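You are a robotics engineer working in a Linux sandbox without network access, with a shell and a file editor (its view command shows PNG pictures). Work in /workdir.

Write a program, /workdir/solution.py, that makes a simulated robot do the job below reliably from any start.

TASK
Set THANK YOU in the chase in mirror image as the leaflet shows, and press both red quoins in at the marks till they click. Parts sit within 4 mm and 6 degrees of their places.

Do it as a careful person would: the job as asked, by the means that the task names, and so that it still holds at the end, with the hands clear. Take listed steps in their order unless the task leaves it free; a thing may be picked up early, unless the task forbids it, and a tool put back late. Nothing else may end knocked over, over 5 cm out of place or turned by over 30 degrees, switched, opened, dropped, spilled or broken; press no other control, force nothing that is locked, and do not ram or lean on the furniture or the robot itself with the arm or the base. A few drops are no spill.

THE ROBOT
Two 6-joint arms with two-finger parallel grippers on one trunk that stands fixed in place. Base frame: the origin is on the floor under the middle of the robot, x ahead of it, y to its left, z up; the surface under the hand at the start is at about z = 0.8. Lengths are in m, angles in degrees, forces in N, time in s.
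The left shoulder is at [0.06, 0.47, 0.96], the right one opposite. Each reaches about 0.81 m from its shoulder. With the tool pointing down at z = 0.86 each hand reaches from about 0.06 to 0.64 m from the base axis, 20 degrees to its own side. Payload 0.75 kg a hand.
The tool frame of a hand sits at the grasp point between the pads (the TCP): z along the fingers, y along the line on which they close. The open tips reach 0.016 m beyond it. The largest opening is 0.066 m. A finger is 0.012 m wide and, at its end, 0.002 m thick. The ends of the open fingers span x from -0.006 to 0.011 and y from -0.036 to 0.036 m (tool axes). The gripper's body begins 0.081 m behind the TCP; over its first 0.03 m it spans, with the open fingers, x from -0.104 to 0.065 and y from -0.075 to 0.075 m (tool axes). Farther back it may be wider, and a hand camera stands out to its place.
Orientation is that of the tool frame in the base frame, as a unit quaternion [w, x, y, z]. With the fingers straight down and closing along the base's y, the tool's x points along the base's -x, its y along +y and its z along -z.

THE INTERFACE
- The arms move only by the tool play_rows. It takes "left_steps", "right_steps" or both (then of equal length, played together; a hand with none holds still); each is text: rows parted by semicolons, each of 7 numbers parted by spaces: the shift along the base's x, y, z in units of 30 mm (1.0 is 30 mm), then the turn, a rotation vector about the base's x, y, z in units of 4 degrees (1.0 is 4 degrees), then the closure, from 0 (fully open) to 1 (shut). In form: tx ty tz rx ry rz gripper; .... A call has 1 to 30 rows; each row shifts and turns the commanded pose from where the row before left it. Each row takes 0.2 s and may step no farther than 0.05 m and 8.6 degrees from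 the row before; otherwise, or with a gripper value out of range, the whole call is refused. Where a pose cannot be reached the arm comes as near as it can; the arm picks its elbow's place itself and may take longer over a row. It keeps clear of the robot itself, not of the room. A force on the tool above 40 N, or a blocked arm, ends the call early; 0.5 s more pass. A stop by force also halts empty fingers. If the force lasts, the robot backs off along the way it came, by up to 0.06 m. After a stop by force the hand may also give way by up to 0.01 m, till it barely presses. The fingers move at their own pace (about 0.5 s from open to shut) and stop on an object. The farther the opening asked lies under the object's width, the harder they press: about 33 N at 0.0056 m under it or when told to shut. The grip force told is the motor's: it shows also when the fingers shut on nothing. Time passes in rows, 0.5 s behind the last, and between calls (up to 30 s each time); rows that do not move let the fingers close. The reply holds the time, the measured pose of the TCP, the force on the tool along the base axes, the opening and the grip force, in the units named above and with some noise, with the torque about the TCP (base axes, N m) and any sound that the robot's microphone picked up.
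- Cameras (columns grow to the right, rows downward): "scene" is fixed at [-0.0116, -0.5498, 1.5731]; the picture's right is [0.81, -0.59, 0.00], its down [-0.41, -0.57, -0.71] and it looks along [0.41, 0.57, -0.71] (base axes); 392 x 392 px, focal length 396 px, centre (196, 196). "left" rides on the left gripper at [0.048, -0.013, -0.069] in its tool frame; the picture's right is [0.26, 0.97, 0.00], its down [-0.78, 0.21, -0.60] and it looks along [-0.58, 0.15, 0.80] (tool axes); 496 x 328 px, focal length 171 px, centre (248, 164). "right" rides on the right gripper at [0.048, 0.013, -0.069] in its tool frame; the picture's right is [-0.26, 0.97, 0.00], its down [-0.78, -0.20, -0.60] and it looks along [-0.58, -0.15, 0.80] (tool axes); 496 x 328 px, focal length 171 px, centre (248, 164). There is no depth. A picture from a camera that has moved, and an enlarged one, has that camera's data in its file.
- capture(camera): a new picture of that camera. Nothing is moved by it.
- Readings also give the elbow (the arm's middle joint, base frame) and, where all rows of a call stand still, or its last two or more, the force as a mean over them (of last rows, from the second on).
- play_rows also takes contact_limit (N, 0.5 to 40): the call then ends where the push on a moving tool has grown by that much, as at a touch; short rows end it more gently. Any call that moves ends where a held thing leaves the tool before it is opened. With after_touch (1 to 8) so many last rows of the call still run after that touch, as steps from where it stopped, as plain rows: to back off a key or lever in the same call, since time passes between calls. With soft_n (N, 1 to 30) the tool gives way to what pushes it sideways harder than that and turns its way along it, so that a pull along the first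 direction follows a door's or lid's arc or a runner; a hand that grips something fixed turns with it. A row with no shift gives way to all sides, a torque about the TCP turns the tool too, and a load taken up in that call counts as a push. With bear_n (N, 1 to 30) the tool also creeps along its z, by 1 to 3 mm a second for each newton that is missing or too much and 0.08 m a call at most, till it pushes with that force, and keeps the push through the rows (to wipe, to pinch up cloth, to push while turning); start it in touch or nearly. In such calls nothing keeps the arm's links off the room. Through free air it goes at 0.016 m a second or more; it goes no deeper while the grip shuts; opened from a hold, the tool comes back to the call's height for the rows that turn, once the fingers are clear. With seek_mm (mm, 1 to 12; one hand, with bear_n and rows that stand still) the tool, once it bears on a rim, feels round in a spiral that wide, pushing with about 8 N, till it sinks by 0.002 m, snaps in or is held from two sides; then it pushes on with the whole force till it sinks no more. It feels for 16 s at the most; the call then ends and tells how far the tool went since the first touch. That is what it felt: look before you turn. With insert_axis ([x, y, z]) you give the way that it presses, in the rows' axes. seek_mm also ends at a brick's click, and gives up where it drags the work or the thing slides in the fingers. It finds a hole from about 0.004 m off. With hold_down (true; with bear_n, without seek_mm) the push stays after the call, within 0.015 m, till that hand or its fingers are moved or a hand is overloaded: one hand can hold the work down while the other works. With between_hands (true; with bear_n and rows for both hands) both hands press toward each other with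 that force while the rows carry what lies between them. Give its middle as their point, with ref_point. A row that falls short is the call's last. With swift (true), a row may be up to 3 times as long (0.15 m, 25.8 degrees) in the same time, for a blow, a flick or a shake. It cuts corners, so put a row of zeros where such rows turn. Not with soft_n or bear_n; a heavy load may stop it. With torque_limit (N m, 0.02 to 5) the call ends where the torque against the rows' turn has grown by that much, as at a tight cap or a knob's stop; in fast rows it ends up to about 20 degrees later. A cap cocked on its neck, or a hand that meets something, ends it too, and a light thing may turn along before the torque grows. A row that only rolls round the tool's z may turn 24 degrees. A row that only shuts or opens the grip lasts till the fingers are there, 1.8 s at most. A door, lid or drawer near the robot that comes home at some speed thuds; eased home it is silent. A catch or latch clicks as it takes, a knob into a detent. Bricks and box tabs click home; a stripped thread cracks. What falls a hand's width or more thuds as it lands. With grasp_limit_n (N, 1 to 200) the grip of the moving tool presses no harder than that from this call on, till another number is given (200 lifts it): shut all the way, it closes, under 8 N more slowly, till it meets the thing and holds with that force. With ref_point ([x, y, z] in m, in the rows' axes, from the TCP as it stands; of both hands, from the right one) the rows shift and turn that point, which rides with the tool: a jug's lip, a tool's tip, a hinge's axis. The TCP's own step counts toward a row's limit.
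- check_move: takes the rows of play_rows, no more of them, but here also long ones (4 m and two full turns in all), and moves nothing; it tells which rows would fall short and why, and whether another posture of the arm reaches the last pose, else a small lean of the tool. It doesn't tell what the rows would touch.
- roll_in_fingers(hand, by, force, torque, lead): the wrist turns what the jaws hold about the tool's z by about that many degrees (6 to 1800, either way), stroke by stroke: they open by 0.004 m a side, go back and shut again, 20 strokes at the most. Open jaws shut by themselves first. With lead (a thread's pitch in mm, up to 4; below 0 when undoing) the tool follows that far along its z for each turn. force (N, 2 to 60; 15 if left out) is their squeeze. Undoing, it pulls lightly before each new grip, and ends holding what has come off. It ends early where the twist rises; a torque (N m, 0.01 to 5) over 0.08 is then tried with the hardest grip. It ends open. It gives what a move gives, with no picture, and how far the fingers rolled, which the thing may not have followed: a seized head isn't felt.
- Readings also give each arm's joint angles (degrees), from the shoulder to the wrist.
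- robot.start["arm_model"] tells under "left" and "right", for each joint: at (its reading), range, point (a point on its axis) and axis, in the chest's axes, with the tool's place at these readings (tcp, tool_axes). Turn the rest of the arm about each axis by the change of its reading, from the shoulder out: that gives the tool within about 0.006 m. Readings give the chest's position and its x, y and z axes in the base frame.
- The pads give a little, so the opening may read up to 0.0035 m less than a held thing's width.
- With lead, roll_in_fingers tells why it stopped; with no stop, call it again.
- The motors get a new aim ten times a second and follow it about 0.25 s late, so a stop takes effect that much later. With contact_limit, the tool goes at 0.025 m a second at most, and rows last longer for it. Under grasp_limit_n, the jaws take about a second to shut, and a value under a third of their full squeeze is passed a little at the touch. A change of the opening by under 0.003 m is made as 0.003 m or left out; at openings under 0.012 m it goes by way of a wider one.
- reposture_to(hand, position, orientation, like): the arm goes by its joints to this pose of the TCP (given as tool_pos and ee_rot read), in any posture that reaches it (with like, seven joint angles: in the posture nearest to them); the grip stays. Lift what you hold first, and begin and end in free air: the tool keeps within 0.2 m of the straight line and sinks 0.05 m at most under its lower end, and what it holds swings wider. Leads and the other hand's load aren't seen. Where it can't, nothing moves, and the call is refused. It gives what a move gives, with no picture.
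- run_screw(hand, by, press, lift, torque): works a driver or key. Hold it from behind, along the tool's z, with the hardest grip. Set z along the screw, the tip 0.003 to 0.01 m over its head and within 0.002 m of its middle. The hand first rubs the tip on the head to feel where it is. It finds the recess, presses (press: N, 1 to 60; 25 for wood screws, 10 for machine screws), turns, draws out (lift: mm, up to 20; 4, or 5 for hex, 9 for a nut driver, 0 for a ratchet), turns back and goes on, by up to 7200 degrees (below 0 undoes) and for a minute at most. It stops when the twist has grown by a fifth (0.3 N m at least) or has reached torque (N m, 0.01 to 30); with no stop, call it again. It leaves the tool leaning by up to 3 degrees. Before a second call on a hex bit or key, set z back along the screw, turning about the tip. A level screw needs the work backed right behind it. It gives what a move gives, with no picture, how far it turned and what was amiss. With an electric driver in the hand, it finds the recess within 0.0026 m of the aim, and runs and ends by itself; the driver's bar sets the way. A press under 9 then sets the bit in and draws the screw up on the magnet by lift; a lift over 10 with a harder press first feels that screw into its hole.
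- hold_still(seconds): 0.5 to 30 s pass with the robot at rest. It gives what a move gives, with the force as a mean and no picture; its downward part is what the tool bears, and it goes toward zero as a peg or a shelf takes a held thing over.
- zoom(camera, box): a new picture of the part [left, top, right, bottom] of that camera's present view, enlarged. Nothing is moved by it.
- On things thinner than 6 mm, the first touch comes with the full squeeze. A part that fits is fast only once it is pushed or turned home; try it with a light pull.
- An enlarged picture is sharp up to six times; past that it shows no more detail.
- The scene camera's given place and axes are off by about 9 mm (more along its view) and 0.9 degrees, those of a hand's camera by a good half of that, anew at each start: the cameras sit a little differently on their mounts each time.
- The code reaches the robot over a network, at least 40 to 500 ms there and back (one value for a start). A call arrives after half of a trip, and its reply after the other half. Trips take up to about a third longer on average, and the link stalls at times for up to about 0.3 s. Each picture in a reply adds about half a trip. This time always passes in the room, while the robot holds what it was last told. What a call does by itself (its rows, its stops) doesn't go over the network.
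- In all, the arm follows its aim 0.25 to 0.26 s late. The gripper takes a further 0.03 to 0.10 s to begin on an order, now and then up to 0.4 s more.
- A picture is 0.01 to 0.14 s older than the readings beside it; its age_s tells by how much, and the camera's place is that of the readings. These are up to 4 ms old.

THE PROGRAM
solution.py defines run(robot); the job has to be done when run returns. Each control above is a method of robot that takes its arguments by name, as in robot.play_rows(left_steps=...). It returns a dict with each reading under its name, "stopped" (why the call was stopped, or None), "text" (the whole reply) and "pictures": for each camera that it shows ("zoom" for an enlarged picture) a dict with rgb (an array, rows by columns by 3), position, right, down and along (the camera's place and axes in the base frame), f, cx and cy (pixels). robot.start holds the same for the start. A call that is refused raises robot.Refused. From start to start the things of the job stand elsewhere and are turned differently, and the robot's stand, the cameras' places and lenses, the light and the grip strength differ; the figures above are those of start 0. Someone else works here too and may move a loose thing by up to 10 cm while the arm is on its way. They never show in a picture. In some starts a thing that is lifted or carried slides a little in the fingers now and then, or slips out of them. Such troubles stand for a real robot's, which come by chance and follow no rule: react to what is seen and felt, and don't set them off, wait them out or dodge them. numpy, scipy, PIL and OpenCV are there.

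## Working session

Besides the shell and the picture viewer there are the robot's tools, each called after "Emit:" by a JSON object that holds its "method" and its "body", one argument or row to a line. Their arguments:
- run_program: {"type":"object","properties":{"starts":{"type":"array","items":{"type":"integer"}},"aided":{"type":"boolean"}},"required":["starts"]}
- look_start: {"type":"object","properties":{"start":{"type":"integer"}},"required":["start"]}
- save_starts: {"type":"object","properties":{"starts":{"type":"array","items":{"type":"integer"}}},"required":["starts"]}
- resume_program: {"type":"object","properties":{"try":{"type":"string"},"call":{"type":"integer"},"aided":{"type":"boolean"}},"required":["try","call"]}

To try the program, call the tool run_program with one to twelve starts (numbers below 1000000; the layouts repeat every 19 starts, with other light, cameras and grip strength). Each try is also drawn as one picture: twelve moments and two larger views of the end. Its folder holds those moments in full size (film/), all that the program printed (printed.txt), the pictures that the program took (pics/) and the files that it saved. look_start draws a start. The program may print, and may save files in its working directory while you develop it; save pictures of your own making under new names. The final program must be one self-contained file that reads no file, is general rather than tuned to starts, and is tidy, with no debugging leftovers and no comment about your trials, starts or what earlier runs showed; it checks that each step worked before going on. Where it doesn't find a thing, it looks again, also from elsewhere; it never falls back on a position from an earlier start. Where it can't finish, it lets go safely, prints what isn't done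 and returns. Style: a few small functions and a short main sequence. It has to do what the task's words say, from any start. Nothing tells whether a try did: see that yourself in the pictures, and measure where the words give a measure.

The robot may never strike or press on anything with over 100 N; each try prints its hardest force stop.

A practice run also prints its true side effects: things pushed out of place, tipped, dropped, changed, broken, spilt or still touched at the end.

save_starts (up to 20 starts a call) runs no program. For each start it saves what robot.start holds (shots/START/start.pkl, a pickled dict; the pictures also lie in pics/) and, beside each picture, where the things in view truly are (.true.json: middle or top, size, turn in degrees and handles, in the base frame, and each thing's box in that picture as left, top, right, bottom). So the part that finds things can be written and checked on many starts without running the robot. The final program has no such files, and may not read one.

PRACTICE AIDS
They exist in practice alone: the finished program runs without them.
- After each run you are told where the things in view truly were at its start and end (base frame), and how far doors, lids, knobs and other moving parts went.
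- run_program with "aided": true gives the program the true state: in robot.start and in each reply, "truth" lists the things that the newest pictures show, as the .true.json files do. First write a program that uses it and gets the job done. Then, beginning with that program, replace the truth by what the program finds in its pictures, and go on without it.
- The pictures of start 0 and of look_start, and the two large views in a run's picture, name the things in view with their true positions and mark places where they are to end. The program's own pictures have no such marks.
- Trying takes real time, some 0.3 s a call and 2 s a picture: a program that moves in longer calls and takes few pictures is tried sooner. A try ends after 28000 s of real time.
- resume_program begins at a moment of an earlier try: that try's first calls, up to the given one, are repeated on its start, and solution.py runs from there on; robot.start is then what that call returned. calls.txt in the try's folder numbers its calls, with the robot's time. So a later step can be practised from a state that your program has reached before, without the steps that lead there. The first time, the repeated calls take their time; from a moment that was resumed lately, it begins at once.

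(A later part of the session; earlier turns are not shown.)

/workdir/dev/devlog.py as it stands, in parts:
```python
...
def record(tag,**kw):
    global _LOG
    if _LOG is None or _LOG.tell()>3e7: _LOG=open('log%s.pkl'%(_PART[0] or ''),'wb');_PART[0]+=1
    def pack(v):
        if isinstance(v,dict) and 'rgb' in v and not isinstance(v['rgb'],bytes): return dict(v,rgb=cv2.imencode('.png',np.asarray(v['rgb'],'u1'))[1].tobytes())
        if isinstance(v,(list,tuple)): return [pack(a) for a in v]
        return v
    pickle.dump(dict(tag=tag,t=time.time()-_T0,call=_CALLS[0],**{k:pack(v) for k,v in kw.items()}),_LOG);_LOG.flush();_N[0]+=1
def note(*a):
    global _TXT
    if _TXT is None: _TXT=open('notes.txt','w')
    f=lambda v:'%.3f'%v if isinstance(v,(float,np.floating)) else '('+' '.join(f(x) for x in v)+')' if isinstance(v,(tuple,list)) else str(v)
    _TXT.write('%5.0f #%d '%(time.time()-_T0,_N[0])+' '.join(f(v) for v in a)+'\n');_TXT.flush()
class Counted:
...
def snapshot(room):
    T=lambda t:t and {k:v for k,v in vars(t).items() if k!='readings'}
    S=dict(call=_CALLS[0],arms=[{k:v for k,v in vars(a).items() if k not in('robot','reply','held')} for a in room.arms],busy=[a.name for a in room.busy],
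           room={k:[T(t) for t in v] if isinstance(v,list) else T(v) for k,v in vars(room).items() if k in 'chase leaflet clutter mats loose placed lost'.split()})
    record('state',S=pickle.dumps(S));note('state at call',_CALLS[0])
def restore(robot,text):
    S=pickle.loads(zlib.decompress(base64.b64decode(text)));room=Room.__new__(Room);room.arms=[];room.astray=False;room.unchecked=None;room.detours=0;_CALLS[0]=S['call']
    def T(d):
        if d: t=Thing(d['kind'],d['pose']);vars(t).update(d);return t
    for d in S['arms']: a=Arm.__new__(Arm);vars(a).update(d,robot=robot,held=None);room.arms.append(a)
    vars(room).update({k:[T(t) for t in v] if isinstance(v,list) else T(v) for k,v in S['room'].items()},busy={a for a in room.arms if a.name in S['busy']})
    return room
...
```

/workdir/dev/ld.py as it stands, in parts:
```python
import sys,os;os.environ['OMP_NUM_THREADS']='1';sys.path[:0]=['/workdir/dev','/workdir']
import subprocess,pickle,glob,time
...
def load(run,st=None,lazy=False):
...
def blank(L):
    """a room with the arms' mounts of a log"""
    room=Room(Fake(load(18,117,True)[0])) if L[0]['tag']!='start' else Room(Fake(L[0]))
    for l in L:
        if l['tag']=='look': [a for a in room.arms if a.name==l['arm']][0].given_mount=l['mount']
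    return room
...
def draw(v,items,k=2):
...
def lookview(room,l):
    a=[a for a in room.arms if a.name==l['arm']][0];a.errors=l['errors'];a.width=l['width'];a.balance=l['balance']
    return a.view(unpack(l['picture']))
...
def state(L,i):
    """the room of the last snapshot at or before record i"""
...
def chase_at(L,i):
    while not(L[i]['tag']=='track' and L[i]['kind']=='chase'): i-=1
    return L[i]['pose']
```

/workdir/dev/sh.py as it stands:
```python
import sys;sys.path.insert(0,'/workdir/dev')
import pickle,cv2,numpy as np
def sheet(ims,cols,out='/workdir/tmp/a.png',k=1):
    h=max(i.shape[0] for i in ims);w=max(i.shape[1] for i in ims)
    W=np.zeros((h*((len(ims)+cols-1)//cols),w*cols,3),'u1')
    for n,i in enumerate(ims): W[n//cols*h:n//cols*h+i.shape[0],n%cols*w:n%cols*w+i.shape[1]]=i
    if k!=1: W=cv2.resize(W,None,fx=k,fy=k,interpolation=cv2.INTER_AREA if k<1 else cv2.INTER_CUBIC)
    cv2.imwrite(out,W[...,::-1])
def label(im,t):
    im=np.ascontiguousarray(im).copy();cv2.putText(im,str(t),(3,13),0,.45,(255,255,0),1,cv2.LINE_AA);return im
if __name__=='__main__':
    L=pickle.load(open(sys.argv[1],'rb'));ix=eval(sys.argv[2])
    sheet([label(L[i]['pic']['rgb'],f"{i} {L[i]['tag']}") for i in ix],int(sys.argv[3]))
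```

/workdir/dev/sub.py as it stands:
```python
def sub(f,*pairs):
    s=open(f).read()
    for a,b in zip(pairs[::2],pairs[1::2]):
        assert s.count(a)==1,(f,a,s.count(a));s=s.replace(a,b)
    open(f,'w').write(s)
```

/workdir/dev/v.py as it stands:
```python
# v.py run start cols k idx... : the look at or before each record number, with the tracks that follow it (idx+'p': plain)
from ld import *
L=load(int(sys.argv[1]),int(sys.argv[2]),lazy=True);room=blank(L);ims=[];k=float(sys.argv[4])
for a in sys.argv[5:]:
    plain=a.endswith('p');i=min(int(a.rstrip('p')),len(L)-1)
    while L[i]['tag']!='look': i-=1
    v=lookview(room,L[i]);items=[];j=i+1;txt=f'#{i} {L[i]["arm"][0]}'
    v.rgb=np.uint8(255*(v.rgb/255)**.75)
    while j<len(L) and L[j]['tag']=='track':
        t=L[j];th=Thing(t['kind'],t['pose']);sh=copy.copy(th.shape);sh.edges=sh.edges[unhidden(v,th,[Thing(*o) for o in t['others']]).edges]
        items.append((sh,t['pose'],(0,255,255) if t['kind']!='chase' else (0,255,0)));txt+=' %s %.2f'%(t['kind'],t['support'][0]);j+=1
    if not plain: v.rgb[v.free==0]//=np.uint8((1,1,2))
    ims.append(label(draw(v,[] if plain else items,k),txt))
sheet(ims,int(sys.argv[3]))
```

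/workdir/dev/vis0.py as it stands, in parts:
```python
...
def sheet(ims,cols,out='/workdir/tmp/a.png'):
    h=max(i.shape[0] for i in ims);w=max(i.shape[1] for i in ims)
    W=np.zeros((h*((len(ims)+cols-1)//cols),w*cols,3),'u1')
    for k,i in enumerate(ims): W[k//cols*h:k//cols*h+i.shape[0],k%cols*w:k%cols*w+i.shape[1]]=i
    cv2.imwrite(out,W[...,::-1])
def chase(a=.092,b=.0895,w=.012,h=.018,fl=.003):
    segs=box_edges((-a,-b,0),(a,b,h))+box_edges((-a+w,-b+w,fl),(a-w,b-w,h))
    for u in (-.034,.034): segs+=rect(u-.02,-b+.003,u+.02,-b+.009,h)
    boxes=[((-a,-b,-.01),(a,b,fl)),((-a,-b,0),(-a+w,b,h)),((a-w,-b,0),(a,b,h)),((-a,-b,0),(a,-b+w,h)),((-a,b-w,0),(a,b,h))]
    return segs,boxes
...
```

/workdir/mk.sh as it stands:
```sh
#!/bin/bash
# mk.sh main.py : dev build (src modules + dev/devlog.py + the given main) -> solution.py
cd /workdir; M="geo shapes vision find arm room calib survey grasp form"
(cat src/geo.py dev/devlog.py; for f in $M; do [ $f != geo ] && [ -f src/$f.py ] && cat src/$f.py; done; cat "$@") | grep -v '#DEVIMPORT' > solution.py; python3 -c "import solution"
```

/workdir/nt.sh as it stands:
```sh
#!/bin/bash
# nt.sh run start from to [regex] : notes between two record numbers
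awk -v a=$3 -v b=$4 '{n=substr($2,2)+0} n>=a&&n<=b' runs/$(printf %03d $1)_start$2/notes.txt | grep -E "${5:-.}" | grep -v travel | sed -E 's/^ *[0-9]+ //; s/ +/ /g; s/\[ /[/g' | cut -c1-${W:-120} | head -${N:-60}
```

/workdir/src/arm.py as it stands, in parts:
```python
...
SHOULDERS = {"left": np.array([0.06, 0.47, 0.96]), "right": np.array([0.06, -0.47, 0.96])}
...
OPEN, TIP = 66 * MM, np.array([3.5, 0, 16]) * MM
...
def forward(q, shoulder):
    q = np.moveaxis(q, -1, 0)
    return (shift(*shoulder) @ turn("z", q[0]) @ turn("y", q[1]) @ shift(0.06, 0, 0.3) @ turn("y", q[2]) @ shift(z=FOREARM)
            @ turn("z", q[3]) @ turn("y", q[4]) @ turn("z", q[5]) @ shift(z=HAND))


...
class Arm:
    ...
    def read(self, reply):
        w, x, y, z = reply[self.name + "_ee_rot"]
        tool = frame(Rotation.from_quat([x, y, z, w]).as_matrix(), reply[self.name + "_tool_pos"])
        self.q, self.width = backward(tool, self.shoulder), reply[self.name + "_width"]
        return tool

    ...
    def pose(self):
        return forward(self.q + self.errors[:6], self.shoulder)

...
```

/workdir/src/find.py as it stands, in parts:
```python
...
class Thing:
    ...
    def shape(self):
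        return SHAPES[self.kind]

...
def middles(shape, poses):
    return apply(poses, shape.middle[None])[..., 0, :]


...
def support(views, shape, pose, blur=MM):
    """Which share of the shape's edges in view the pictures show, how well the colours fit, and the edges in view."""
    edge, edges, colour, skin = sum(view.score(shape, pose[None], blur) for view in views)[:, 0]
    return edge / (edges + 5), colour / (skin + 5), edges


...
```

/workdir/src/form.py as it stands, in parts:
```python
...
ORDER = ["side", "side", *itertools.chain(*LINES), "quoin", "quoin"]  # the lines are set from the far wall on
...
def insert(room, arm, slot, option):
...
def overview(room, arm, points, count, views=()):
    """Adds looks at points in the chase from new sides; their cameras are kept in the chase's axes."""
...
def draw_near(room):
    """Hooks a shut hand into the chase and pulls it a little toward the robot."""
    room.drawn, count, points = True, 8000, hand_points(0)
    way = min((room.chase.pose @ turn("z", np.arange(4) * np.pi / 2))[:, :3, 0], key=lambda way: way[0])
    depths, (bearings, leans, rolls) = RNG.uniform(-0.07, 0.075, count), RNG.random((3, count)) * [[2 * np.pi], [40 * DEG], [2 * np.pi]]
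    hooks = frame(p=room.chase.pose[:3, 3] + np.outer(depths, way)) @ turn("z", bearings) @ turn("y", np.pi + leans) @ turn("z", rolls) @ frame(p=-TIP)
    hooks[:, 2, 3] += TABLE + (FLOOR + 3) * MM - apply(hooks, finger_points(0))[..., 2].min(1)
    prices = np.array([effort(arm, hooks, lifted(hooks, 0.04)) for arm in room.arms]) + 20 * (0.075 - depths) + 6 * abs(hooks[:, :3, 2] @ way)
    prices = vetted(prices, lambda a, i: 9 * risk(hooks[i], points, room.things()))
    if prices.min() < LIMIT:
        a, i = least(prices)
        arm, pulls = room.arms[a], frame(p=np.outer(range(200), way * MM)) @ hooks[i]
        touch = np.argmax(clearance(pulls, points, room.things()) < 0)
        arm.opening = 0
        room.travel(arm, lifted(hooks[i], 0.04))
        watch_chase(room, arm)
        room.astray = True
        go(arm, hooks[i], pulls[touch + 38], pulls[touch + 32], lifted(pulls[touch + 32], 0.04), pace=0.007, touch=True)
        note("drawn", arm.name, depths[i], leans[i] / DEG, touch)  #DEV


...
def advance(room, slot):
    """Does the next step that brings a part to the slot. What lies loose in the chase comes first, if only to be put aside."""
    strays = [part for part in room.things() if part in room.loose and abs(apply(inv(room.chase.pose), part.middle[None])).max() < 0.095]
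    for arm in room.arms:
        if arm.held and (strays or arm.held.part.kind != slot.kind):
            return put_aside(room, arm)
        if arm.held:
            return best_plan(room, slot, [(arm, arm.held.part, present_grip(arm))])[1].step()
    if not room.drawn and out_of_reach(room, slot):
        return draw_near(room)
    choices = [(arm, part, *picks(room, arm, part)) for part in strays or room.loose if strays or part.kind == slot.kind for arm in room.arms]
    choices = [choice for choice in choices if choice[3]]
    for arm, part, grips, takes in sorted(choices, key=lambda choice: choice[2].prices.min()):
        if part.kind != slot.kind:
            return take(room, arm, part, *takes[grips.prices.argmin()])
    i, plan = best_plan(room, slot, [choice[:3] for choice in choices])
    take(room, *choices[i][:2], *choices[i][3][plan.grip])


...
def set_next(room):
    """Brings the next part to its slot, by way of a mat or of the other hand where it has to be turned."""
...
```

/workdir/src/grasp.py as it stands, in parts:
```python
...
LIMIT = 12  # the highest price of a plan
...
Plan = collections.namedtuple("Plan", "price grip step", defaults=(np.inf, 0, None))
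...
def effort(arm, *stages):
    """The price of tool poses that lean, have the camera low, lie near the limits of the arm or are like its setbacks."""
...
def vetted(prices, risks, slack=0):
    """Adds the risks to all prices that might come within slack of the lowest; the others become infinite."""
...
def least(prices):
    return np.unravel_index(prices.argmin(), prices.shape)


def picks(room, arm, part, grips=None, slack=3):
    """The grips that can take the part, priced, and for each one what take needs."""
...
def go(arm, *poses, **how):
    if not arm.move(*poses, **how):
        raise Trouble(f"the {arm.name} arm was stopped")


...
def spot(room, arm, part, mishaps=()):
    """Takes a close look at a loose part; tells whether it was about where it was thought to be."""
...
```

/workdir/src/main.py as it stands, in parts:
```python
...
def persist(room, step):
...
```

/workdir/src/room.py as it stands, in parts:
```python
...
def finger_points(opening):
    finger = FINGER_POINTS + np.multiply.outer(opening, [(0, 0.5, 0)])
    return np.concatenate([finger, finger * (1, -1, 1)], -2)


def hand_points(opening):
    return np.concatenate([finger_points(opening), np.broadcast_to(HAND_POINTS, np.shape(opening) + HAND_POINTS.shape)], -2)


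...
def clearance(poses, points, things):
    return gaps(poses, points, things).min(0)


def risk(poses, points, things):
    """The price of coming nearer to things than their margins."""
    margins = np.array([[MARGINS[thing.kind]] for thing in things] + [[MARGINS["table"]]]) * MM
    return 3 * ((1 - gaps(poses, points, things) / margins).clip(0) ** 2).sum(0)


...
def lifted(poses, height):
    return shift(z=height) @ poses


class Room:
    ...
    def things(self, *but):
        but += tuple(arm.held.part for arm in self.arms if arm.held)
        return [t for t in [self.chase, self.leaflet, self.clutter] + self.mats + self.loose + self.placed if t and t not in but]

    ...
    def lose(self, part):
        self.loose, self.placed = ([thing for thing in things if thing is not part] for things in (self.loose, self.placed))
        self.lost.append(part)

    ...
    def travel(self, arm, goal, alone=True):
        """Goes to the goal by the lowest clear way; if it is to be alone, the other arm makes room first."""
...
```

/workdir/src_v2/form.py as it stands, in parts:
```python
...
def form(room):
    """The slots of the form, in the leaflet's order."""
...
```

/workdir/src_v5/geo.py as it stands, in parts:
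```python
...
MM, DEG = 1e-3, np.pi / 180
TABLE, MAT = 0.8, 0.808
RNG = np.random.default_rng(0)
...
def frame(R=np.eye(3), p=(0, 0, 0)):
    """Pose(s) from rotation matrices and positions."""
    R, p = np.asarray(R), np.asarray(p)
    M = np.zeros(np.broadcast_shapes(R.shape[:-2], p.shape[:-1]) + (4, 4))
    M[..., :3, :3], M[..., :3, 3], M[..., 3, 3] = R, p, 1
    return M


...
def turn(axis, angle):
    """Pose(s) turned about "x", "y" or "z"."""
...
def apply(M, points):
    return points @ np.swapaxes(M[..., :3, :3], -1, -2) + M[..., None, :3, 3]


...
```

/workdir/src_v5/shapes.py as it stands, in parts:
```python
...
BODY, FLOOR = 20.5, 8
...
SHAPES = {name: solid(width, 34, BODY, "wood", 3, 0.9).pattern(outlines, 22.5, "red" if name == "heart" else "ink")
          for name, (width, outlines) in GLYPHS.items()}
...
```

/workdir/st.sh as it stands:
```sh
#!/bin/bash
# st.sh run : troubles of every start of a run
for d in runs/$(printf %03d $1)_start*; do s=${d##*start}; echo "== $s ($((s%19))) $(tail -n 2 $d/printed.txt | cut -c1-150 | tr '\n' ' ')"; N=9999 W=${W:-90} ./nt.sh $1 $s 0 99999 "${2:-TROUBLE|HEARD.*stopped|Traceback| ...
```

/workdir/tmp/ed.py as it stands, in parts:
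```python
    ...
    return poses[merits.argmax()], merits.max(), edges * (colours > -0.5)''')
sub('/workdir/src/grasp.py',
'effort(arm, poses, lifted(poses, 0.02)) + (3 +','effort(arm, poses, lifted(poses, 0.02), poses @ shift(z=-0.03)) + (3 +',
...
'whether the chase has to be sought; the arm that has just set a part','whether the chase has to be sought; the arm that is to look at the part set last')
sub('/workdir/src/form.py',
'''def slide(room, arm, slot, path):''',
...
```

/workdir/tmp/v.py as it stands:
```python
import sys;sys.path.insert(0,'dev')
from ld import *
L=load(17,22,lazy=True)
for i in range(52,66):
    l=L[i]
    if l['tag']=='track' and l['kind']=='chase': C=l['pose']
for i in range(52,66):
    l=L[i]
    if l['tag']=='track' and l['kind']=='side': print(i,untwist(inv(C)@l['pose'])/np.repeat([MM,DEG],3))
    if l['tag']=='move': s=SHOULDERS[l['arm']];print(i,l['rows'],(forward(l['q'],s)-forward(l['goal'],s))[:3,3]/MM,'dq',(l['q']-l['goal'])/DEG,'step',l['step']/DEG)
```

```bash
cd /workdir && python3 - <<'E'
import sys;sys.path.insert(0,'/workdir/dev')
from sub import sub
s=open('/workdir/src/grasp.py').read()
s+='''

def prods(tips):
    """Random poses of a shut hand that points at each of the tips and reaches down to its height."""
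    bearings, leans, rolls = RNG.random((3, len(tips))) * [[2 * np.pi], [40 * DEG], [2 * np.pi]]
    poses = frame(p=tips) @ turn("z", bearings) @ turn("y", np.pi + leans) @ turn("z", rolls) @ frame(p=-TIP)
    poses[:, 2, 3] += tips[:, 2] - apply(poses, finger_points(0))[..., 2].min(1)
    return poses


def pick_price(room, part, pose):
    """The price of the best grip on the part, were it at that pose."""
    pose, part.pose = part.pose, pose
    price = min(picks(room, arm, part, slack=0)[0].prices.min(initial=LIMIT) for arm in room.arms)
    part.pose = pose
    return price


def nudge_plans(room, part):
    """Ways to push a part clear of what hems it in, never outward past the mats' edges."""
    others, points, centre = room.things(part), hand_points(0), np.mean([mat.middle for mat in room.mats], 0)
    axes = [axis * (1, 1, 0) / norm(axis[:2]) for axis in part.pose[:3, :3].T if abs(axis[2]) < 0.7]
    for axis, length in itertools.product(axes, (-0.05, -0.025, 0.025, 0.05)):
        way, path = np.sign(length) * axis, frame(p=np.outer(np.linspace(0, length, 6), axis)) @ part.pose
        gap, (before, after) = clearance(lifted(path, 2 * MM), part.shape.edges[:, 0], others), abs(middles(part.shape, path[::5]) - centre)
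        if gap.min() > min(gap[0], 0) - 2 * MM and (after < np.maximum(before + 5 * MM, (0.085, 0.42, 1))).all():
            rear = ((apply(part.pose, part.shape.hull) - part.middle) @ way).min()
            starts = prods(part.middle + (rear - 0.013) * way + RNG.uniform(-3 * MM, 3 * MM, (3000, 3)))
            ends = frame(p=(abs(length) + 0.009) * way) @ starts
            prices = np.array([effort(arm, starts, ends, lifted(starts, 0.04)) for arm in room.arms]) + 2 * abs(starts[:, :3, 2] @ way)
            prices = vetted(prices, lambda a, i: risk(starts[i], points, others + [part]) + risk(ends[i], points, others))
            a, i = least(prices)
            yield Plan(prices[a, i] + pick_price(room, part, path[-1]), 0, functools.partial(nudge, room, room.arms[a], part, starts[i], ends[i]))


def nudge(room, arm, part, start, end):
    before, arm.opening = part.middle, 0
    room.detours += 1
    room.travel(arm, lifted(start, 0.04))
    if spot(room, arm, part):
        back = 0.8 * end + 0.2 * start
        go(arm, *frame(p=part.middle - before) @ np.array([lifted(start, 0.01), start, end, back, lifted(back, 0.04)]), pace=0.007, touch=True)
        room.lose(part)
        note("nudged", part.kind, (end - start)[:3, 3])  #DEV
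'''
open('/workdir/src/grasp.py','w').write(s)
sub('/workdir/src/form.py','''    room.drawn, count, points = True, 8000, hand_points(0)
''','''    room.drawn, depths, points = True, RNG.uniform(-0.07, 0.075, 8000), hand_points(0)
''','''    depths, (bearings, leans, rolls) = RNG.uniform(-0.07, 0.075, count), RNG.random((3, count)) * [[2 * np.pi], [40 * DEG], [2 * np.pi]]
    hooks = frame(p=room.chase.pose[:3, 3] + np.outer(depths, way)) @ turn("z", bearings) @ turn("y", np.pi + leans) @ turn("z", rolls) @ frame(p=-TIP)
    hooks[:, 2, 3] += TABLE + (FLOOR + 3) * MM - apply(hooks, finger_points(0))[..., 2].min(1)
''','''    hooks = prods(room.chase.pose[:3, 3] + np.outer(depths, way) + (0, 0, (FLOOR + 3) * MM))
''','depths[i], leans[i] / DEG, touch','depths[i], touch',
'''    choices = [(arm, part, *picks(room, arm, part)) for part in strays or room.loose if strays or part.kind == slot.kind for arm in room.arms]
    choices = [choice for choice in choices if choice[3]]
''','''    parts = strays or [part for part in room.loose if part.kind == slot.kind]
    choices = [choice for part in parts for arm in room.arms for choice in [(arm, part, *picks(room, arm, part))] if choice[3]]
    price = min([grips.prices.min() for _, _, grips, _ in choices] + [LIMIT]) - 2 - room.detours
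    plan = min([Plan()] + [plan for part in parts if price > 2 for plan in nudge_plans(room, part)], key=lambda plan: plan.price)
    if plan.price < price:
        return plan.step()
''')
sub('/workdir/dev/devlog.py','room.detours=0;','room.detours=0;room.drawn=False;')
E
cat > dev/res.py <<'E'
# res.py run start idx n : build a solution that resumes at the snapshot at/before idx and sets n parts
from ld import *
import base64,zlib
L=load(int(sys.argv[1]),int(sys.argv[2]),lazy=True);i=int(sys.argv[3])
while L[i]['tag']!='state': i-=1
open('/workdir/tmp/res_main.py','w').write(open('/workdir/src/main.py').read().split('def run(')[0]+'STATE=%r\n'%base64.b64encode(zlib.compress(L[i]['S'])).decode()+f'''
def run(robot):
    room=restore(Counted(robot),STATE)
    pics=[robot.capture(camera=h)['pictures'][h] for h in SHOULDERS]
    r=robot.hold_still(seconds=.5)
    record('start',start={{k:v for k,v in r.items() if k!='pictures'}},pics=pics)
    {sys.argv[5] if len(sys.argv)>5 else 'pass'}
    try:
        for _ in range({sys.argv[4]}):
            snapshot(room)
            if len(room.placed)<20: set_next(room)
        overview(room,room.arms[0],apply(room.chase.pose,room.chase.shape.hull),1)
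    except Exception as e: note(traceback.format_exc());print('error',e)
    persist(room,retire)
    print(len(room.placed),round(time.time()-_T0))
''')
os.system('cd /workdir;./mk.sh tmp/res_main.py');print('call',pickle.loads(L[i]['S'])['call'])
E
cat > dev/t_nu.py <<'E'
from ld import *
for run,st,i in [(35,249,205),(34,240,553),(34,235,605)]:
    room=state(load(run,st,lazy=True),i);room.drawn=False
    for a in room.arms: a.held=None;a.setbacks=[]
    for p in room.loose:
        if p.kind==ORDER[len(room.placed)]:
            t=time.time();print(st,p.kind,p.middle,pick_price(room,p,p.pose),[(round(float(pl.price),1),pl.step.args[1].name,str((pl.step.args[4]-pl.step.args[3])[:2,3]*1e3)) for pl in nudge_plans(room,p)],round(time.time()-t))
E
python3 dev/t_nu.py; python3 dev/res.py 35 249 205 1
```

```text
249 side [ 0.39 -0.08  0.81] 12.0 [(1.2, 'right', '[59.00 -0.38]'), (7.4, 'right', '[34.00 -0.22]'), (8.9, 'right', '[-34.00   0.22]'), (6.6, 'left', '[ -0.38 -59.00]')] 2
240 spacer [ 0.54 -0.30  0.82] 4.704208834958064 [(1.2, 'right', '[-59.00   0.15]'), (1.6, 'right', '[-34.00   0.09]'), (2.9, 'right', '[34.00 -0.09]'), (0.9, 'right', '[59.00 -0.15]'), (3.4, 'right', '[ -0.15 -59.00]'), (3.1, 'right', '[ -0.08 -34.00]')] 1
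235 spacer [ 0.64 -0.22  0.81] 3.2917156428647143 [(3.8, 'right', '[ -1.39 -58.98]'), (3.7, 'right', '[ -0.80 -33.99]'), (3.4, 'right', '[  0.80  33.99]'), (3.4, 'right', '[  1.39  58.98]')] 1
call 185
```

Emit:
{"method": "resume_program", "body": {
  "try": "035_start249",
  "call": 185
}}

```text
start 249: the program ran to its end; ended at 575 s after 48 calls; force stops 0; side effects: none; picture: runs/036_start249/film.png
truly, at the start (base frame, m): printing chase middle [0.411, 0.066, 0.809], turned -90.0 degrees; letter t block middle [0.386, 0.275, 0.82], turned 92.0 degrees; letter h block middle [0.361, 0.519, 0.82], turned 21.0 degrees; letter a block middle [0.546, 0.522, 0.815], turned 15.0 degrees; letter n block middle [0.375, 0.214, 0.82], turned 6.0 degrees; letter k block middle [0.438, 0.448, 0.82], turned 6.0 degrees; heart block middle [0.42, 0.527, 0.818], turned 4.0 degrees; letter y block middle [0.315, 0.196, 0.816], turned -18.0 degrees; letter o block middle [0.544, 0.402, 0.817], turned 130.0 degrees; letter u block middle [0.503, 0.467, 0.82], turned 71.0 degrees; heart block middle [0.437, 0.222, 0.82], turned -145.0 degrees; long side stick middle [0.43, -0.112, 0.817], turned -3.0 degrees; long side stick middle [0.42, -0.312, 0.817], turned -3.0 degrees; diamond border middle [0.426, -0.192, 0.82], turned -3.0 degrees; diamond border middle [0.415, -0.392, 0.82], turned -3.0 degrees; pale spacer stick middle [0.328, -0.148, 0.817], turned 86.0 degrees
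truly, at the end (base frame, m): printing chase middle [0.365, 0.023, 0.809], turned -90.0 degrees; letter t block middle [0.386, 0.275, 0.82], turned 92.0 degrees; letter h block middle [0.361, 0.519, 0.82], turned 21.0 degrees; letter a block middle [0.546, 0.522, 0.815], turned 15.0 degrees; letter n block middle [0.375, 0.214, 0.82], turned 6.0 degrees; letter k block middle [0.438, 0.448, 0.82], turned 6.0 degrees; heart block middle [0.42, 0.527, 0.818], turned 4.0 degrees; letter y block middle [0.315, 0.196, 0.816], turned -18.0 degrees; letter o block middle [0.544, 0.402, 0.817], turned 130.0 degrees; letter u block middle [0.503, 0.467, 0.82], turned 71.0 degrees; long side stick middle [0.365, -0.051, 0.817], turned -180.0 degrees; long side stick middle [0.365, 0.095, 0.817], turned 1.0 degrees; diamond border middle [0.426, -0.192, 0.82], turned -3.0 degrees; diamond border middle [0.415, -0.392, 0.82], turned -3.0 degrees; pale spacer stick middle [0.307, -0.162, 0.805], turned 90.0 degrees; pale spacer stick middle [0.422, -0.272, 0.817], turned -3.0 degrees
2 480
```

```bash
cd /workdir && N=30 W=130 ./nt.sh 36 249 0 999 'plan|TROUBLE|HEARD|clasp|nudged|placed|inserted|gather' | uniq; python3 dev/v.py 36 249 3 0.8 5 11p 20
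```

```text
#7 nudged side [0.059 -0.0004 0. ]
#17 gather missing () unsure ()
#17 plan side right insert (4.741 1.660)
#22 clasp side 13.100 [0. -0.5 -2. -0. 0. 0. ]
#26 plan side right insert (0.022)
#41 inserted side (0 0.007 0) rise 0.073 0.239 [0.5 -0.3 3.2 0.2 0. 0.1]
#60 placed side [0.2 0.6 0.2 0.1 -0.2 -0.5] 0.587 
```

View /workdir/tmp/a.png

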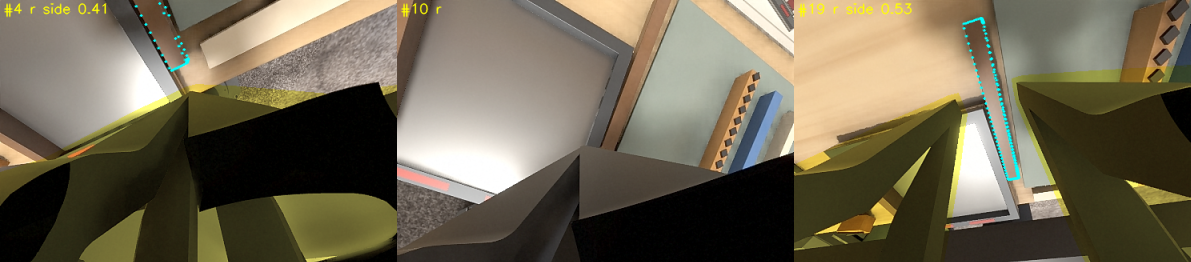

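```bash
cd /workdir && python3 - <<'E'
import sys;sys.path.insert(0,'dev')
from ld import *
L=load(35,249,lazy=True)
print([(i,l['tag'][:2]+l.get('arm','')[:1]) for i,l in enumerate(L) if 58<i<92])
room=blank(L);ims=[];ch=[l for l in L if l['tag']=='cal'][0]['chase']
for i in [j for j,l in enumerate(L) if l['tag']=='look' and 25<j<90][::1]:
    v=lookview(room,L[i]);s=support([v],SHAPES['chase'],ch)
    if s[2]>40: print(i,L[i]['arm'],np.round(s,2),end='; ')
E
python3 dev/v.py 35 249 3 0.8 80p 81 86
```

```text
[(59, 'lol'), (60, 'mol'), (61, 'lol'), (62, 'mol'), (63, 'lol'), (64, 'mol'), (65, 'lol'), (66, 'mol'), (67, 'lol'), (68, 'mol'), (69, 'lol'), (70, 'mol'), (71, 'lol'), (72, 'mol'), (73, 'lol'), (74, 'mol'), (75, 'lol'), (76, 'mol'), (77, 'lol'), (78, 'st'), (79, 'mol'), (80, 'tr'), (81, 'lol'), (82, 'tr'), (83, 'mol'), (84, 'mol'), (85, 'tr'), (86, 'lol'), (87, 'tr'), (88, 'mol'), (89, 'mol'), (90, 'lol'), (91, 'mol')]
34 right [  0.51   0.68  71.61]; 36 right [  0.56   0.63  85.57]; 38 right [  0.34   0.57  86.97]; 40 right [  0.42   0.84  69.93]; 51 left [  0.58   0.45  47.31]; 55 left [  0.56   0.19  88.69]; 63 left [   0.57    0.38  124.48]; 69 left [  0.38   0.63  97.80]; 
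```

View /workdir/tmp/a.png

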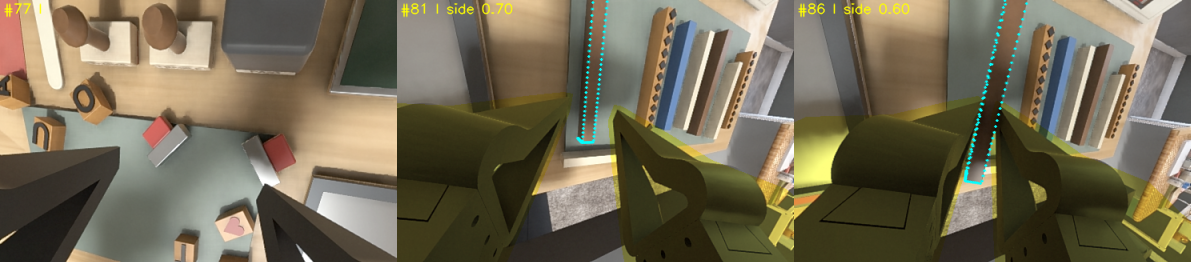

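```bash
cd /workdir && python3 - <<'E'
import sys;sys.path.insert(0,'dev')
from ld import *
L=load(35,249,lazy=True)
room=blank(L);ims=[];ch=[l for l in L if l['tag']=='cal'][0]['chase'];c2=chase_at(L,200)
for i in [77,81,86,90]:
    v=lookview(room,L[i]);ims.append(label(draw(v,[(SHAPES['chase'],ch,(0,255,0)),(SHAPES['chase'],c2,(255,0,0))],.75),str(i)))
sheet(ims,4)
for i in (79,83,84,88,89):
    l=L[i];sh=SHOULDERS[l['arm']];print(i,forward(l['goal'],sh)[:3,3],forward(l['q'],sh)[:3,3],forward(l['q'],sh)[:3,2],l['rows'])
E
grep -n -B3 -A3 "left the tool" runs/035_start249/calls.txt | cut -c1-200 | head; grep -E " #(79|88|89) " runs/035_start249/notes.txt | cut -c1-120
```

```text
79 [ 0.38 -0.09  0.87] [ 0.38 -0.09  0.88] [ 0.33 -0.38 -0.86] 10
83 [ 0.40 -0.11  0.83] [ 0.40 -0.11  0.83] [ 0.34 -0.38 -0.86] 10
84 [ 0.40 -0.11  0.88] [ 0.40 -0.11  0.88] [ 0.33 -0.38 -0.86] 5
88 [ 0.38  0.13  0.87] [ 0.40  0.06  0.87] [ 0.48 -0.09 -0.87] 8
89 [ 0.37  0.10  0.98] [ 0.37  0.09  0.98] [ 0.19  0.02 -0.98] 8
  243 #79 state at call 77
  243 #79 ===== side 0
  244 #79 plan side left insert (4.507 3.857 3.966)
  244 #79 travel left [0. 0. 0. 0. 0.]
  259 #88 plan side left insert (0.192)
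  259 #88 travel left [0. 0. 0. 0. 0.]
  263 #88 HEARD (stopped in row 6 (left hand): the held thing left the tool; the commanded pose is now the measured one)
  263 #89 TROUBLE the left arm was stopped on its way
  264 #89 travel left [0. 0. 0. 0. 0.]
```

View /workdir/tmp/a.png

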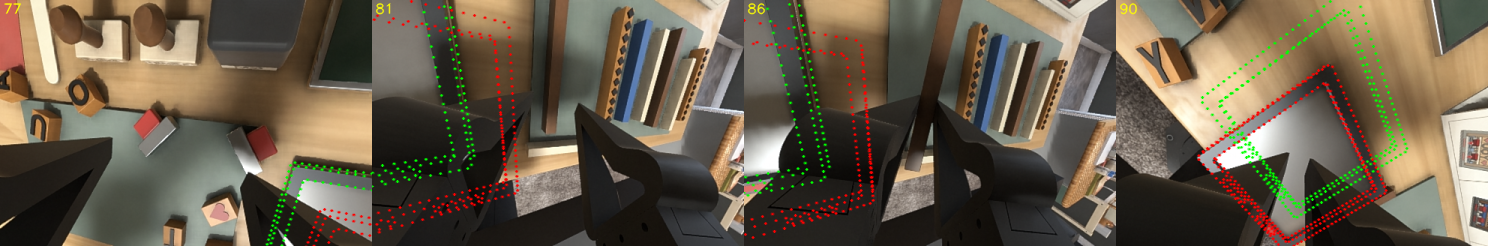

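```bash
cd /workdir && ./mk.sh src/main.py; df -h /workdir | tail -1; du -sh runs
```

```text
/dev/vda        252G  6.9G   75G   9% /
5.4G	runs
```

Emit:
{"method": "run_program", "body": {
  "starts": [244,246,251,252,255,257]
}}

```text
start 244: the program ran to its end; ended at 1142 s after 476 calls; force stops 0; side effects: none; picture: runs/037_start244/film.png
truly, at the start (base frame, m): printing chase middle [0.439, 0.051, 0.809], turned -90.0 degrees; letter t block middle [0.452, 0.376, 0.82], turned 38.0 degrees; letter h block middle [0.41, 0.288, 0.82], turned 150.0 degrees; letter a block middle [0.588, 0.229, 0.812], turned 154.0 degrees; letter n block middle [0.404, 0.204, 0.817], turned 126.0 degrees; letter k block middle [0.455, 0.516, 0.82], turned -46.0 degrees; heart block middle [0.462, 0.451, 0.82], turned -36.0 degrees; letter y block middle [0.483, 0.222, 0.82], turned -40.0 degrees; letter o block middle [0.529, 0.39, 0.82], turned -34.0 degrees; letter u block middle [0.395, 0.529, 0.82], turned 82.0 degrees; heart block middle [0.391, 0.353, 0.82], turned 163.0 degrees; long side stick middle [0.5, -0.11, 0.817], turned -174.0 degrees; long side stick middle [0.484, -0.306, 0.817], turned 4.0 degrees; diamond border middle [0.475, -0.187, 0.82], turned 4.0 degrees; diamond border middle [0.49, -0.386, 0.82], turned 4.0 degrees; pale spacer stick middle [0.381, -0.161, 0.817], turned -90.0 degrees
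truly, at the end (base frame, m): printing chase middle [0.442, 0.055, 0.809], turned -91.0 degrees; letter t block middle [0.479, 0.001, 0.82], turned -91.0 degrees; letter h block middle [0.48, 0.027, 0.82], turned -91.0 degrees; letter a block middle [0.48, 0.054, 0.82], turned -91.0 degrees; letter n block middle [0.481, 0.081, 0.82], turned 89.0 degrees; letter k block middle [0.481, 0.108, 0.82], turned -91.0 degrees; heart block middle [0.437, 0.109, 0.82], turned -91.0 degrees; letter y block middle [0.436, 0.029, 0.82], turned -91.0 degrees; letter o block middle [0.436, 0.056, 0.82], turned 89.0 degrees; letter u block middle [0.437, 0.083, 0.82], turned -91.0 degrees; heart block middle [0.435, 0.002, 0.82], turned -91.0 degrees; long side stick middle [0.444, 0.128, 0.817], turned 179.0 degrees; long side stick middle [0.441, -0.019, 0.817], turned 179.0 degrees; diamond border middle [0.513, 0.054, 0.82], turned 89.0 degrees; diamond border middle [0.403, 0.056, 0.82], turned -91.0 degrees; pale spacer stick middle [0.502, 0.055, 0.817], turned -91.0 degrees
The form is set and both quoins have clicked.
20 1488

start 246: the program ran to its end; ended at 1221 s after 540 calls; force stops 0; side effects: none; picture: runs/037_start246/film.png
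truly, at the start (base frame, m): printing chase middle [0.364, -0.045, 0.809], turned -95.0 degrees; letter t block middle [0.303, 0.403, 0.82], turned 29.0 degrees; letter h block middle [0.462, 0.31, 0.82], turned 62.0 degrees; letter a block middle [0.497, 0.105, 0.817], turned -126.0 degrees; letter n block middle [0.323, 0.103, 0.82], turned -73.0 degrees; letter k block middle [0.266, 0.353, 0.817], turned 91.0 degrees; heart block middle [0.414, 0.208, 0.82], turned -24.0 degrees; letter y block middle [0.295, 0.264, 0.82], turned -60.0 degrees; letter o block middle [0.378, 0.112, 0.82], turned -123.0 degrees; letter u block middle [0.359, 0.306, 0.82], turned -42.0 degrees; heart block middle [0.328, 0.175, 0.82], turned -117.0 degrees; long side stick middle [0.385, -0.203, 0.817], turned -4.0 degrees; long side stick middle [0.372, -0.403, 0.817], turned -4.0 degrees; diamond border middle [0.38, -0.283, 0.82], turned -4.0 degrees; diamond border middle [0.429, -0.481, 0.82], turned 16.0 degrees; pale spacer stick middle [0.382, -0.243, 0.817], turned -4.0 degrees
truly, at the end (base frame, m): printing chase middle [0.365, -0.044, 0.809], turned -95.0 degrees; letter t block middle [0.398, -0.1, 0.82], turned -95.0 degrees; letter h block middle [0.4, -0.075, 0.82], turned -95.0 degrees; letter a block middle [0.403, -0.048, 0.82], turned -95.0 degrees; letter n block middle [0.405, -0.02, 0.82], turned -95.0 degrees; letter k block middle [0.407, 0.006, 0.82], turned -95.0 degrees; heart block middle [0.363, 0.011, 0.82], turned -95.0 degrees; letter y block middle [0.357, -0.069, 0.82], turned -95.0 degrees; letter o block middle [0.359, -0.041, 0.82], turned 85.0 degrees; letter u block middle [0.361, -0.015, 0.82], turned -95.0 degrees; heart block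 middle [0.354, -0.096, 0.82], turned -95.0 degrees; long side stick middle [0.371, 0.03, 0.817], turned -5.0 degrees; long side stick middle [0.359, -0.117, 0.817], turned -5.0 degrees; diamond border middle [0.436, -0.048, 0.82], turned 85.0 degrees; diamond border middle [0.326, -0.039, 0.82], turned 85.0 degrees; pale spacer stick middle [0.381, -0.045, 0.817], turned 85.0 degrees
The form is set and both quoins have clicked.
20 1616

start 251: the program ran to its end; ended at 1707 s after 713 calls; force stops 0; side effects: none; picture: runs/037_start251/film.png
truly, at the start (base frame, m): printing chase middle [0.543, 0.021, 0.809], turned -179.0 degrees; letter t block middle [0.597, 0.395, 0.82], turned -151.0 degrees; letter h block middle [0.631, 0.299, 0.82], turned 60.0 degrees; letter a block middle [0.526, 0.268, 0.82], turned -163.0 degrees; letter n block middle [0.54, 0.416, 0.82], turned 157.0 degrees; letter k block middle [0.677, 0.21, 0.82], turned 97.0 degrees; heart block middle [0.481, 0.359, 0.82], turned -131.0 degrees; letter y block middle [0.696, 0.155, 0.816], turned 80.0 degrees; letter o block middle [0.471, 0.212, 0.818], turned -72.0 degrees; letter u block middle [0.453, 0.275, 0.813], turned 8.0 degrees; heart block middle [0.566, 0.478, 0.817], turned 9.0 degrees; long side stick middle [0.58, -0.13, 0.817], turned 0.0 degrees; long side stick middle [0.608, -0.329, 0.817], turned 179.0 degrees; diamond border middle [0.459, -0.219, 0.806], turned 86.0 degrees; diamond border middle [0.58, -0.41, 0.82], turned 0.0 degrees; pale spacer stick middle [0.58, -0.17, 0.817], turned 0.0 degrees
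truly, at the end (base frame, m): printing chase middle [0.545, 0.016, 0.809], turned -179.0 degrees; letter t block middle [0.493, -0.023, 0.82], turned -179.0 degrees; letter h block middle [0.518, -0.022, 0.82], turned 1.0 degrees; letter a block middle [0.545, -0.022, 0.82], turned -179.0 degrees; letter n block middle [0.573, -0.021, 0.82], turned -179.0 degrees; letter k block middle [0.599, -0.021, 0.82], turned -179.0 degrees; heart block middle [0.599, 0.023, 0.82], turned -179.0 degrees; letter y block middle [0.519, 0.022, 0.82], turned -179.0 degrees; letter o block middle [0.546, 0.022, 0.82], turned -179.0 degrees; letter u block middle [0.573, 0.023, 0.82], turned -179.0 degrees; heart block middle [0.492, 0.021, 0.82], turned -179.0 degrees; long side stick middle [0.618, 0.017, 0.817], turned 91.0 degrees; long side stick middle [0.471, 0.015, 0.817], turned -89.0 degrees; diamond border middle [0.545, 0.056, 0.82], turned -179.0 degrees; diamond border middle [0.547, -0.055, 0.82], turned 1.0 degrees; pale spacer stick middle [0.547, -0.044, 0.817], turned 1.0 degrees
The form is set and both quoins have clicked.
20 2117

start 252: the program ran to its end; ended at 1185 s after 543 calls; force stops 0; side effects: none; picture: runs/037_start252/film.png
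truly, at the start (base frame, m): printing chase middle [0.417, 0.099, 0.809], turned -89.0 degrees; letter t block middle [0.46, 0.526, 0.82], turned 8.0 degrees; letter h block middle [0.421, 0.458, 0.82], turned -82.0 degrees; letter a block middle [0.379, 0.523, 0.82], turned -127.0 degrees; letter n block middle [0.471, 0.382, 0.82], turned -164.0 degrees; letter k block middle [0.476, 0.328, 0.82], turned -15.0 degrees; heart block middle [0.3, 0.504, 0.813], turned 86.0 degrees; letter y block middle [0.329, 0.347, 0.82], turned 135.0 degrees; letter o block middle [0.421, 0.579, 0.817], turned -13.0 degrees; letter u block middle [0.377, 0.599, 0.813], turned -107.0 degrees; heart block middle [0.353, 0.238, 0.816], turned -48.0 degrees; long side stick middle [0.427, -0.041, 0.817], turned -1.0 degrees; long side stick middle [0.424, -0.241, 0.817], turned -1.0 degrees; diamond border middle [0.303, -0.156, 0.806], turned -85.0 degrees; diamond border middle [0.391, -0.31, 0.82], turned 175.0 degrees; pale spacer stick middle [0.416, -0.126, 0.817], turned 48.0 degrees
truly, at the end (base frame, m): printing chase middle [0.419, 0.1, 0.809], turned -89.0 degrees; letter t block middle [0.457, 0.048, 0.82], turned -89.0 degrees; letter h block middle [0.457, 0.073, 0.82], turned 91.0 degrees; letter a block middle [0.457, 0.1, 0.82], turned -89.0 degrees; letter n block middle [0.457, 0.128, 0.82], turned 91.0 degrees; letter k block middle [0.456, 0.154, 0.82], turned -89.0 degrees; heart block middle [0.412, 0.154, 0.82], turned -89.0 degrees; letter y block middle [0.413, 0.074, 0.82], turned -89.0 degrees; letter o block middle [0.413, 0.101, 0.82], turned -89.0 degrees; letter u block middle [0.413, 0.128, 0.82], turned -89.0 degrees; heart block middle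 [0.413, 0.048, 0.82], turned -89.0 degrees; long side stick middle [0.418, 0.174, 0.817], turned 1.0 degrees; long side stick middle [0.42, 0.027, 0.817], turned 1.0 degrees; diamond border middle [0.379, 0.101, 0.82], turned -89.0 degrees; diamond border middle [0.49, 0.102, 0.82], turned 91.0 degrees; pale spacer stick middle [0.391, 0.1, 0.817], turned 91.0 degrees
The form is set and both quoins have clicked.
20 1573

start 255: the program ran to its end; ended at 1615 s after 573 calls; force stops 0; side effects: none; picture: runs/037_start255/film.png
truly, at the start (base frame, m): printing chase middle [0.458, 0.015, 0.809], turned 174.0 degrees; letter t block middle [0.574, 0.292, 0.82], turned -40.0 degrees; letter h block middle [0.409, 0.198, 0.82], turned -3.0 degrees; letter a block middle [0.461, 0.274, 0.82], turned -19.0 degrees; letter n block middle [0.473, 0.459, 0.82], turned -24.0 degrees; letter k block middle [0.488, 0.348, 0.82], turned -94.0 degrees; heart block middle [0.509, 0.226, 0.82], turned -6.0 degrees; letter y block middle [0.4, 0.325, 0.82], turned 129.0 degrees; letter o block middle [0.505, 0.158, 0.819], turned -147.0 degrees; letter u block middle [0.609, 0.453, 0.814], turned 78.0 degrees; heart block middle [0.614, 0.239, 0.813], turned 14.0 degrees; long side stick middle [0.48, -0.13, 0.817], turned 0.0 degrees; long side stick middle [0.48, -0.33, 0.817], turned 0.0 degrees; diamond border middle [0.369, -0.309, 0.812], turned -91.0 degrees; diamond border middle [0.447, -0.446, 0.816], turned 164.0 degrees; pale spacer stick middle [0.42, -0.163, 0.817], turned -2.0 degrees
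truly, at the end (base frame, m): printing chase middle [0.459, 0.013, 0.809], turned 174.0 degrees; letter t block middle [0.402, -0.02, 0.82], turned 174.0 degrees; letter h block middle [0.428, -0.022, 0.82], turned 174.0 degrees; letter a block middle [0.455, -0.025, 0.82], turned 174.0 degrees; letter n block middle [0.482, -0.028, 0.82], turned 174.0 degrees; letter k block middle [0.509, -0.03, 0.82], turned 174.0 degrees; heart block middle [0.513, 0.013, 0.82], turned 174.0 degrees; letter y block middle [0.434, 0.021, 0.82], turned 174.0 degrees; letter o block middle [0.461, 0.019, 0.82], turned 174.0 degrees; letter u block middle [0.487, 0.016, 0.82], turned 174.0 degrees; heart block middle [0.408, 0.024, 0.82], turned 174.0 degrees; long side stick middle [0.385, 0.02, 0.817], turned 84.0 degrees; long side stick middle [0.532, 0.005, 0.817], turned -96.0 degrees; diamond border middle [0.464, 0.052, 0.82], turned 174.0 degrees; diamond border middle [0.452, -0.058, 0.82], turned -6.0 degrees; pale spacer stick middle [0.458, -0.003, 0.817], turned 174.0 degrees
The form is set and both quoins have clicked.
20 2069

start 257: the program ran to its end; ended at 1091 s after 475 calls; force stops 0; side effects: none; picture: runs/037_start257/film.png
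truly, at the start (base frame, m): printing chase middle [0.406, 0.025, 0.809], turned -89.0 degrees; letter t block middle [0.388, 0.478, 0.817], turned -9.0 degrees; letter h block middle [0.385, 0.408, 0.82], turned 54.0 degrees; letter a block middle [0.442, 0.456, 0.82], turned -6.0 degrees; letter n block middle [0.33, 0.156, 0.82], turned 24.0 degrees; letter k block middle [0.326, 0.483, 0.816], turned 126.0 degrees; heart block middle [0.524, 0.241, 0.82], turned 43.0 degrees; letter y block middle [0.349, 0.319, 0.82], turned -14.0 degrees; letter o block middle [0.443, 0.208, 0.82], turned 5.0 degrees; letter u block middle [0.48, 0.336, 0.82], turned 117.0 degrees; heart block middle [0.365, 0.239, 0.82], turned 143.0 degrees; long side stick middle [0.424, -0.142, 0.817], turned 1.0 degrees; long side stick middle [0.426, -0.342, 0.817], turned 1.0 degrees; diamond border middle [0.425, -0.222, 0.82], turned 1.0 degrees; diamond border middle [0.427, -0.422, 0.82], turned 1.0 degrees; pale spacer stick middle [0.424, -0.182, 0.817], turned 1.0 degrees
truly, at the end (base frame, m): printing chase middle [0.407, 0.027, 0.809], turned -90.0 degrees; letter t block middle [0.445, -0.026, 0.82], turned -90.0 degrees; letter h block middle [0.445, -0.001, 0.82], turned 90.0 degrees; letter a block middle [0.445, 0.027, 0.82], turned -90.0 degrees; letter n block middle [0.445, 0.055, 0.82], turned -90.0 degrees; letter k block middle [0.445, 0.081, 0.82], turned -90.0 degrees; heart block middle [0.401, 0.081, 0.82], turned -90.0 degrees; letter y block middle [0.401, 0.001, 0.82], turned -90.0 degrees; letter o block middle [0.401, 0.028, 0.82], turned -90.0 degrees; letter u block middle [0.401, 0.055, 0.82], turned -90.0 degrees; heart block middle [0.401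, -0.026, 0.82], turned -90.0 degrees; long side stick middle [0.408, -0.047, 0.817], turned -180.0 degrees; long side stick middle [0.407, 0.1, 0.817], turned -180.0 degrees; diamond border middle [0.478, 0.028, 0.82], turned 90.0 degrees; diamond border middle [0.368, 0.027, 0.82], turned -90.0 degrees; pale spacer stick middle [0.379, 0.028, 0.817], turned -90.0 degrees
The form is set and both quoins have clicked.
20 1428
```

```bash
cd /workdir && ./st.sh 37; ls runs/037_start251/film | tr '\n' ' '; python3 -c "
from PIL import Image
a=Image.open('/workdir/runs/037_start251/film.png');print(a.size)"
```

```text
== 244 (16) The form is set and both quoins have clicked. 20 1488 

== 246 (18) The form is set and both quoins have clicked. 20 1616 

== 251 (4) The form is set and both quoins have clicked. 20 2117 

border 2: #230  border did not go in;
spacer 3: #292  chase is not where it was; #316  spacer does not stand as it should;
== 252 (5) The form is set and both quoins have clicked. 20 1573 

U 13: #493  U is not where it was;
== 255 (8) The form is set and both quoins have clicked. 20 2069 

== 257 (10) The form is set and both quoins have clicked. 20 1428 

00_0s.png 01_40s.png 02_111s.png 03_172s.png 04_271s.png 05_422s.png 06_587s.png 07_907s.png 08_1060s.png 09_1240s.png 10_1534s.png 11_1707s.png (1280, 1000)
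```

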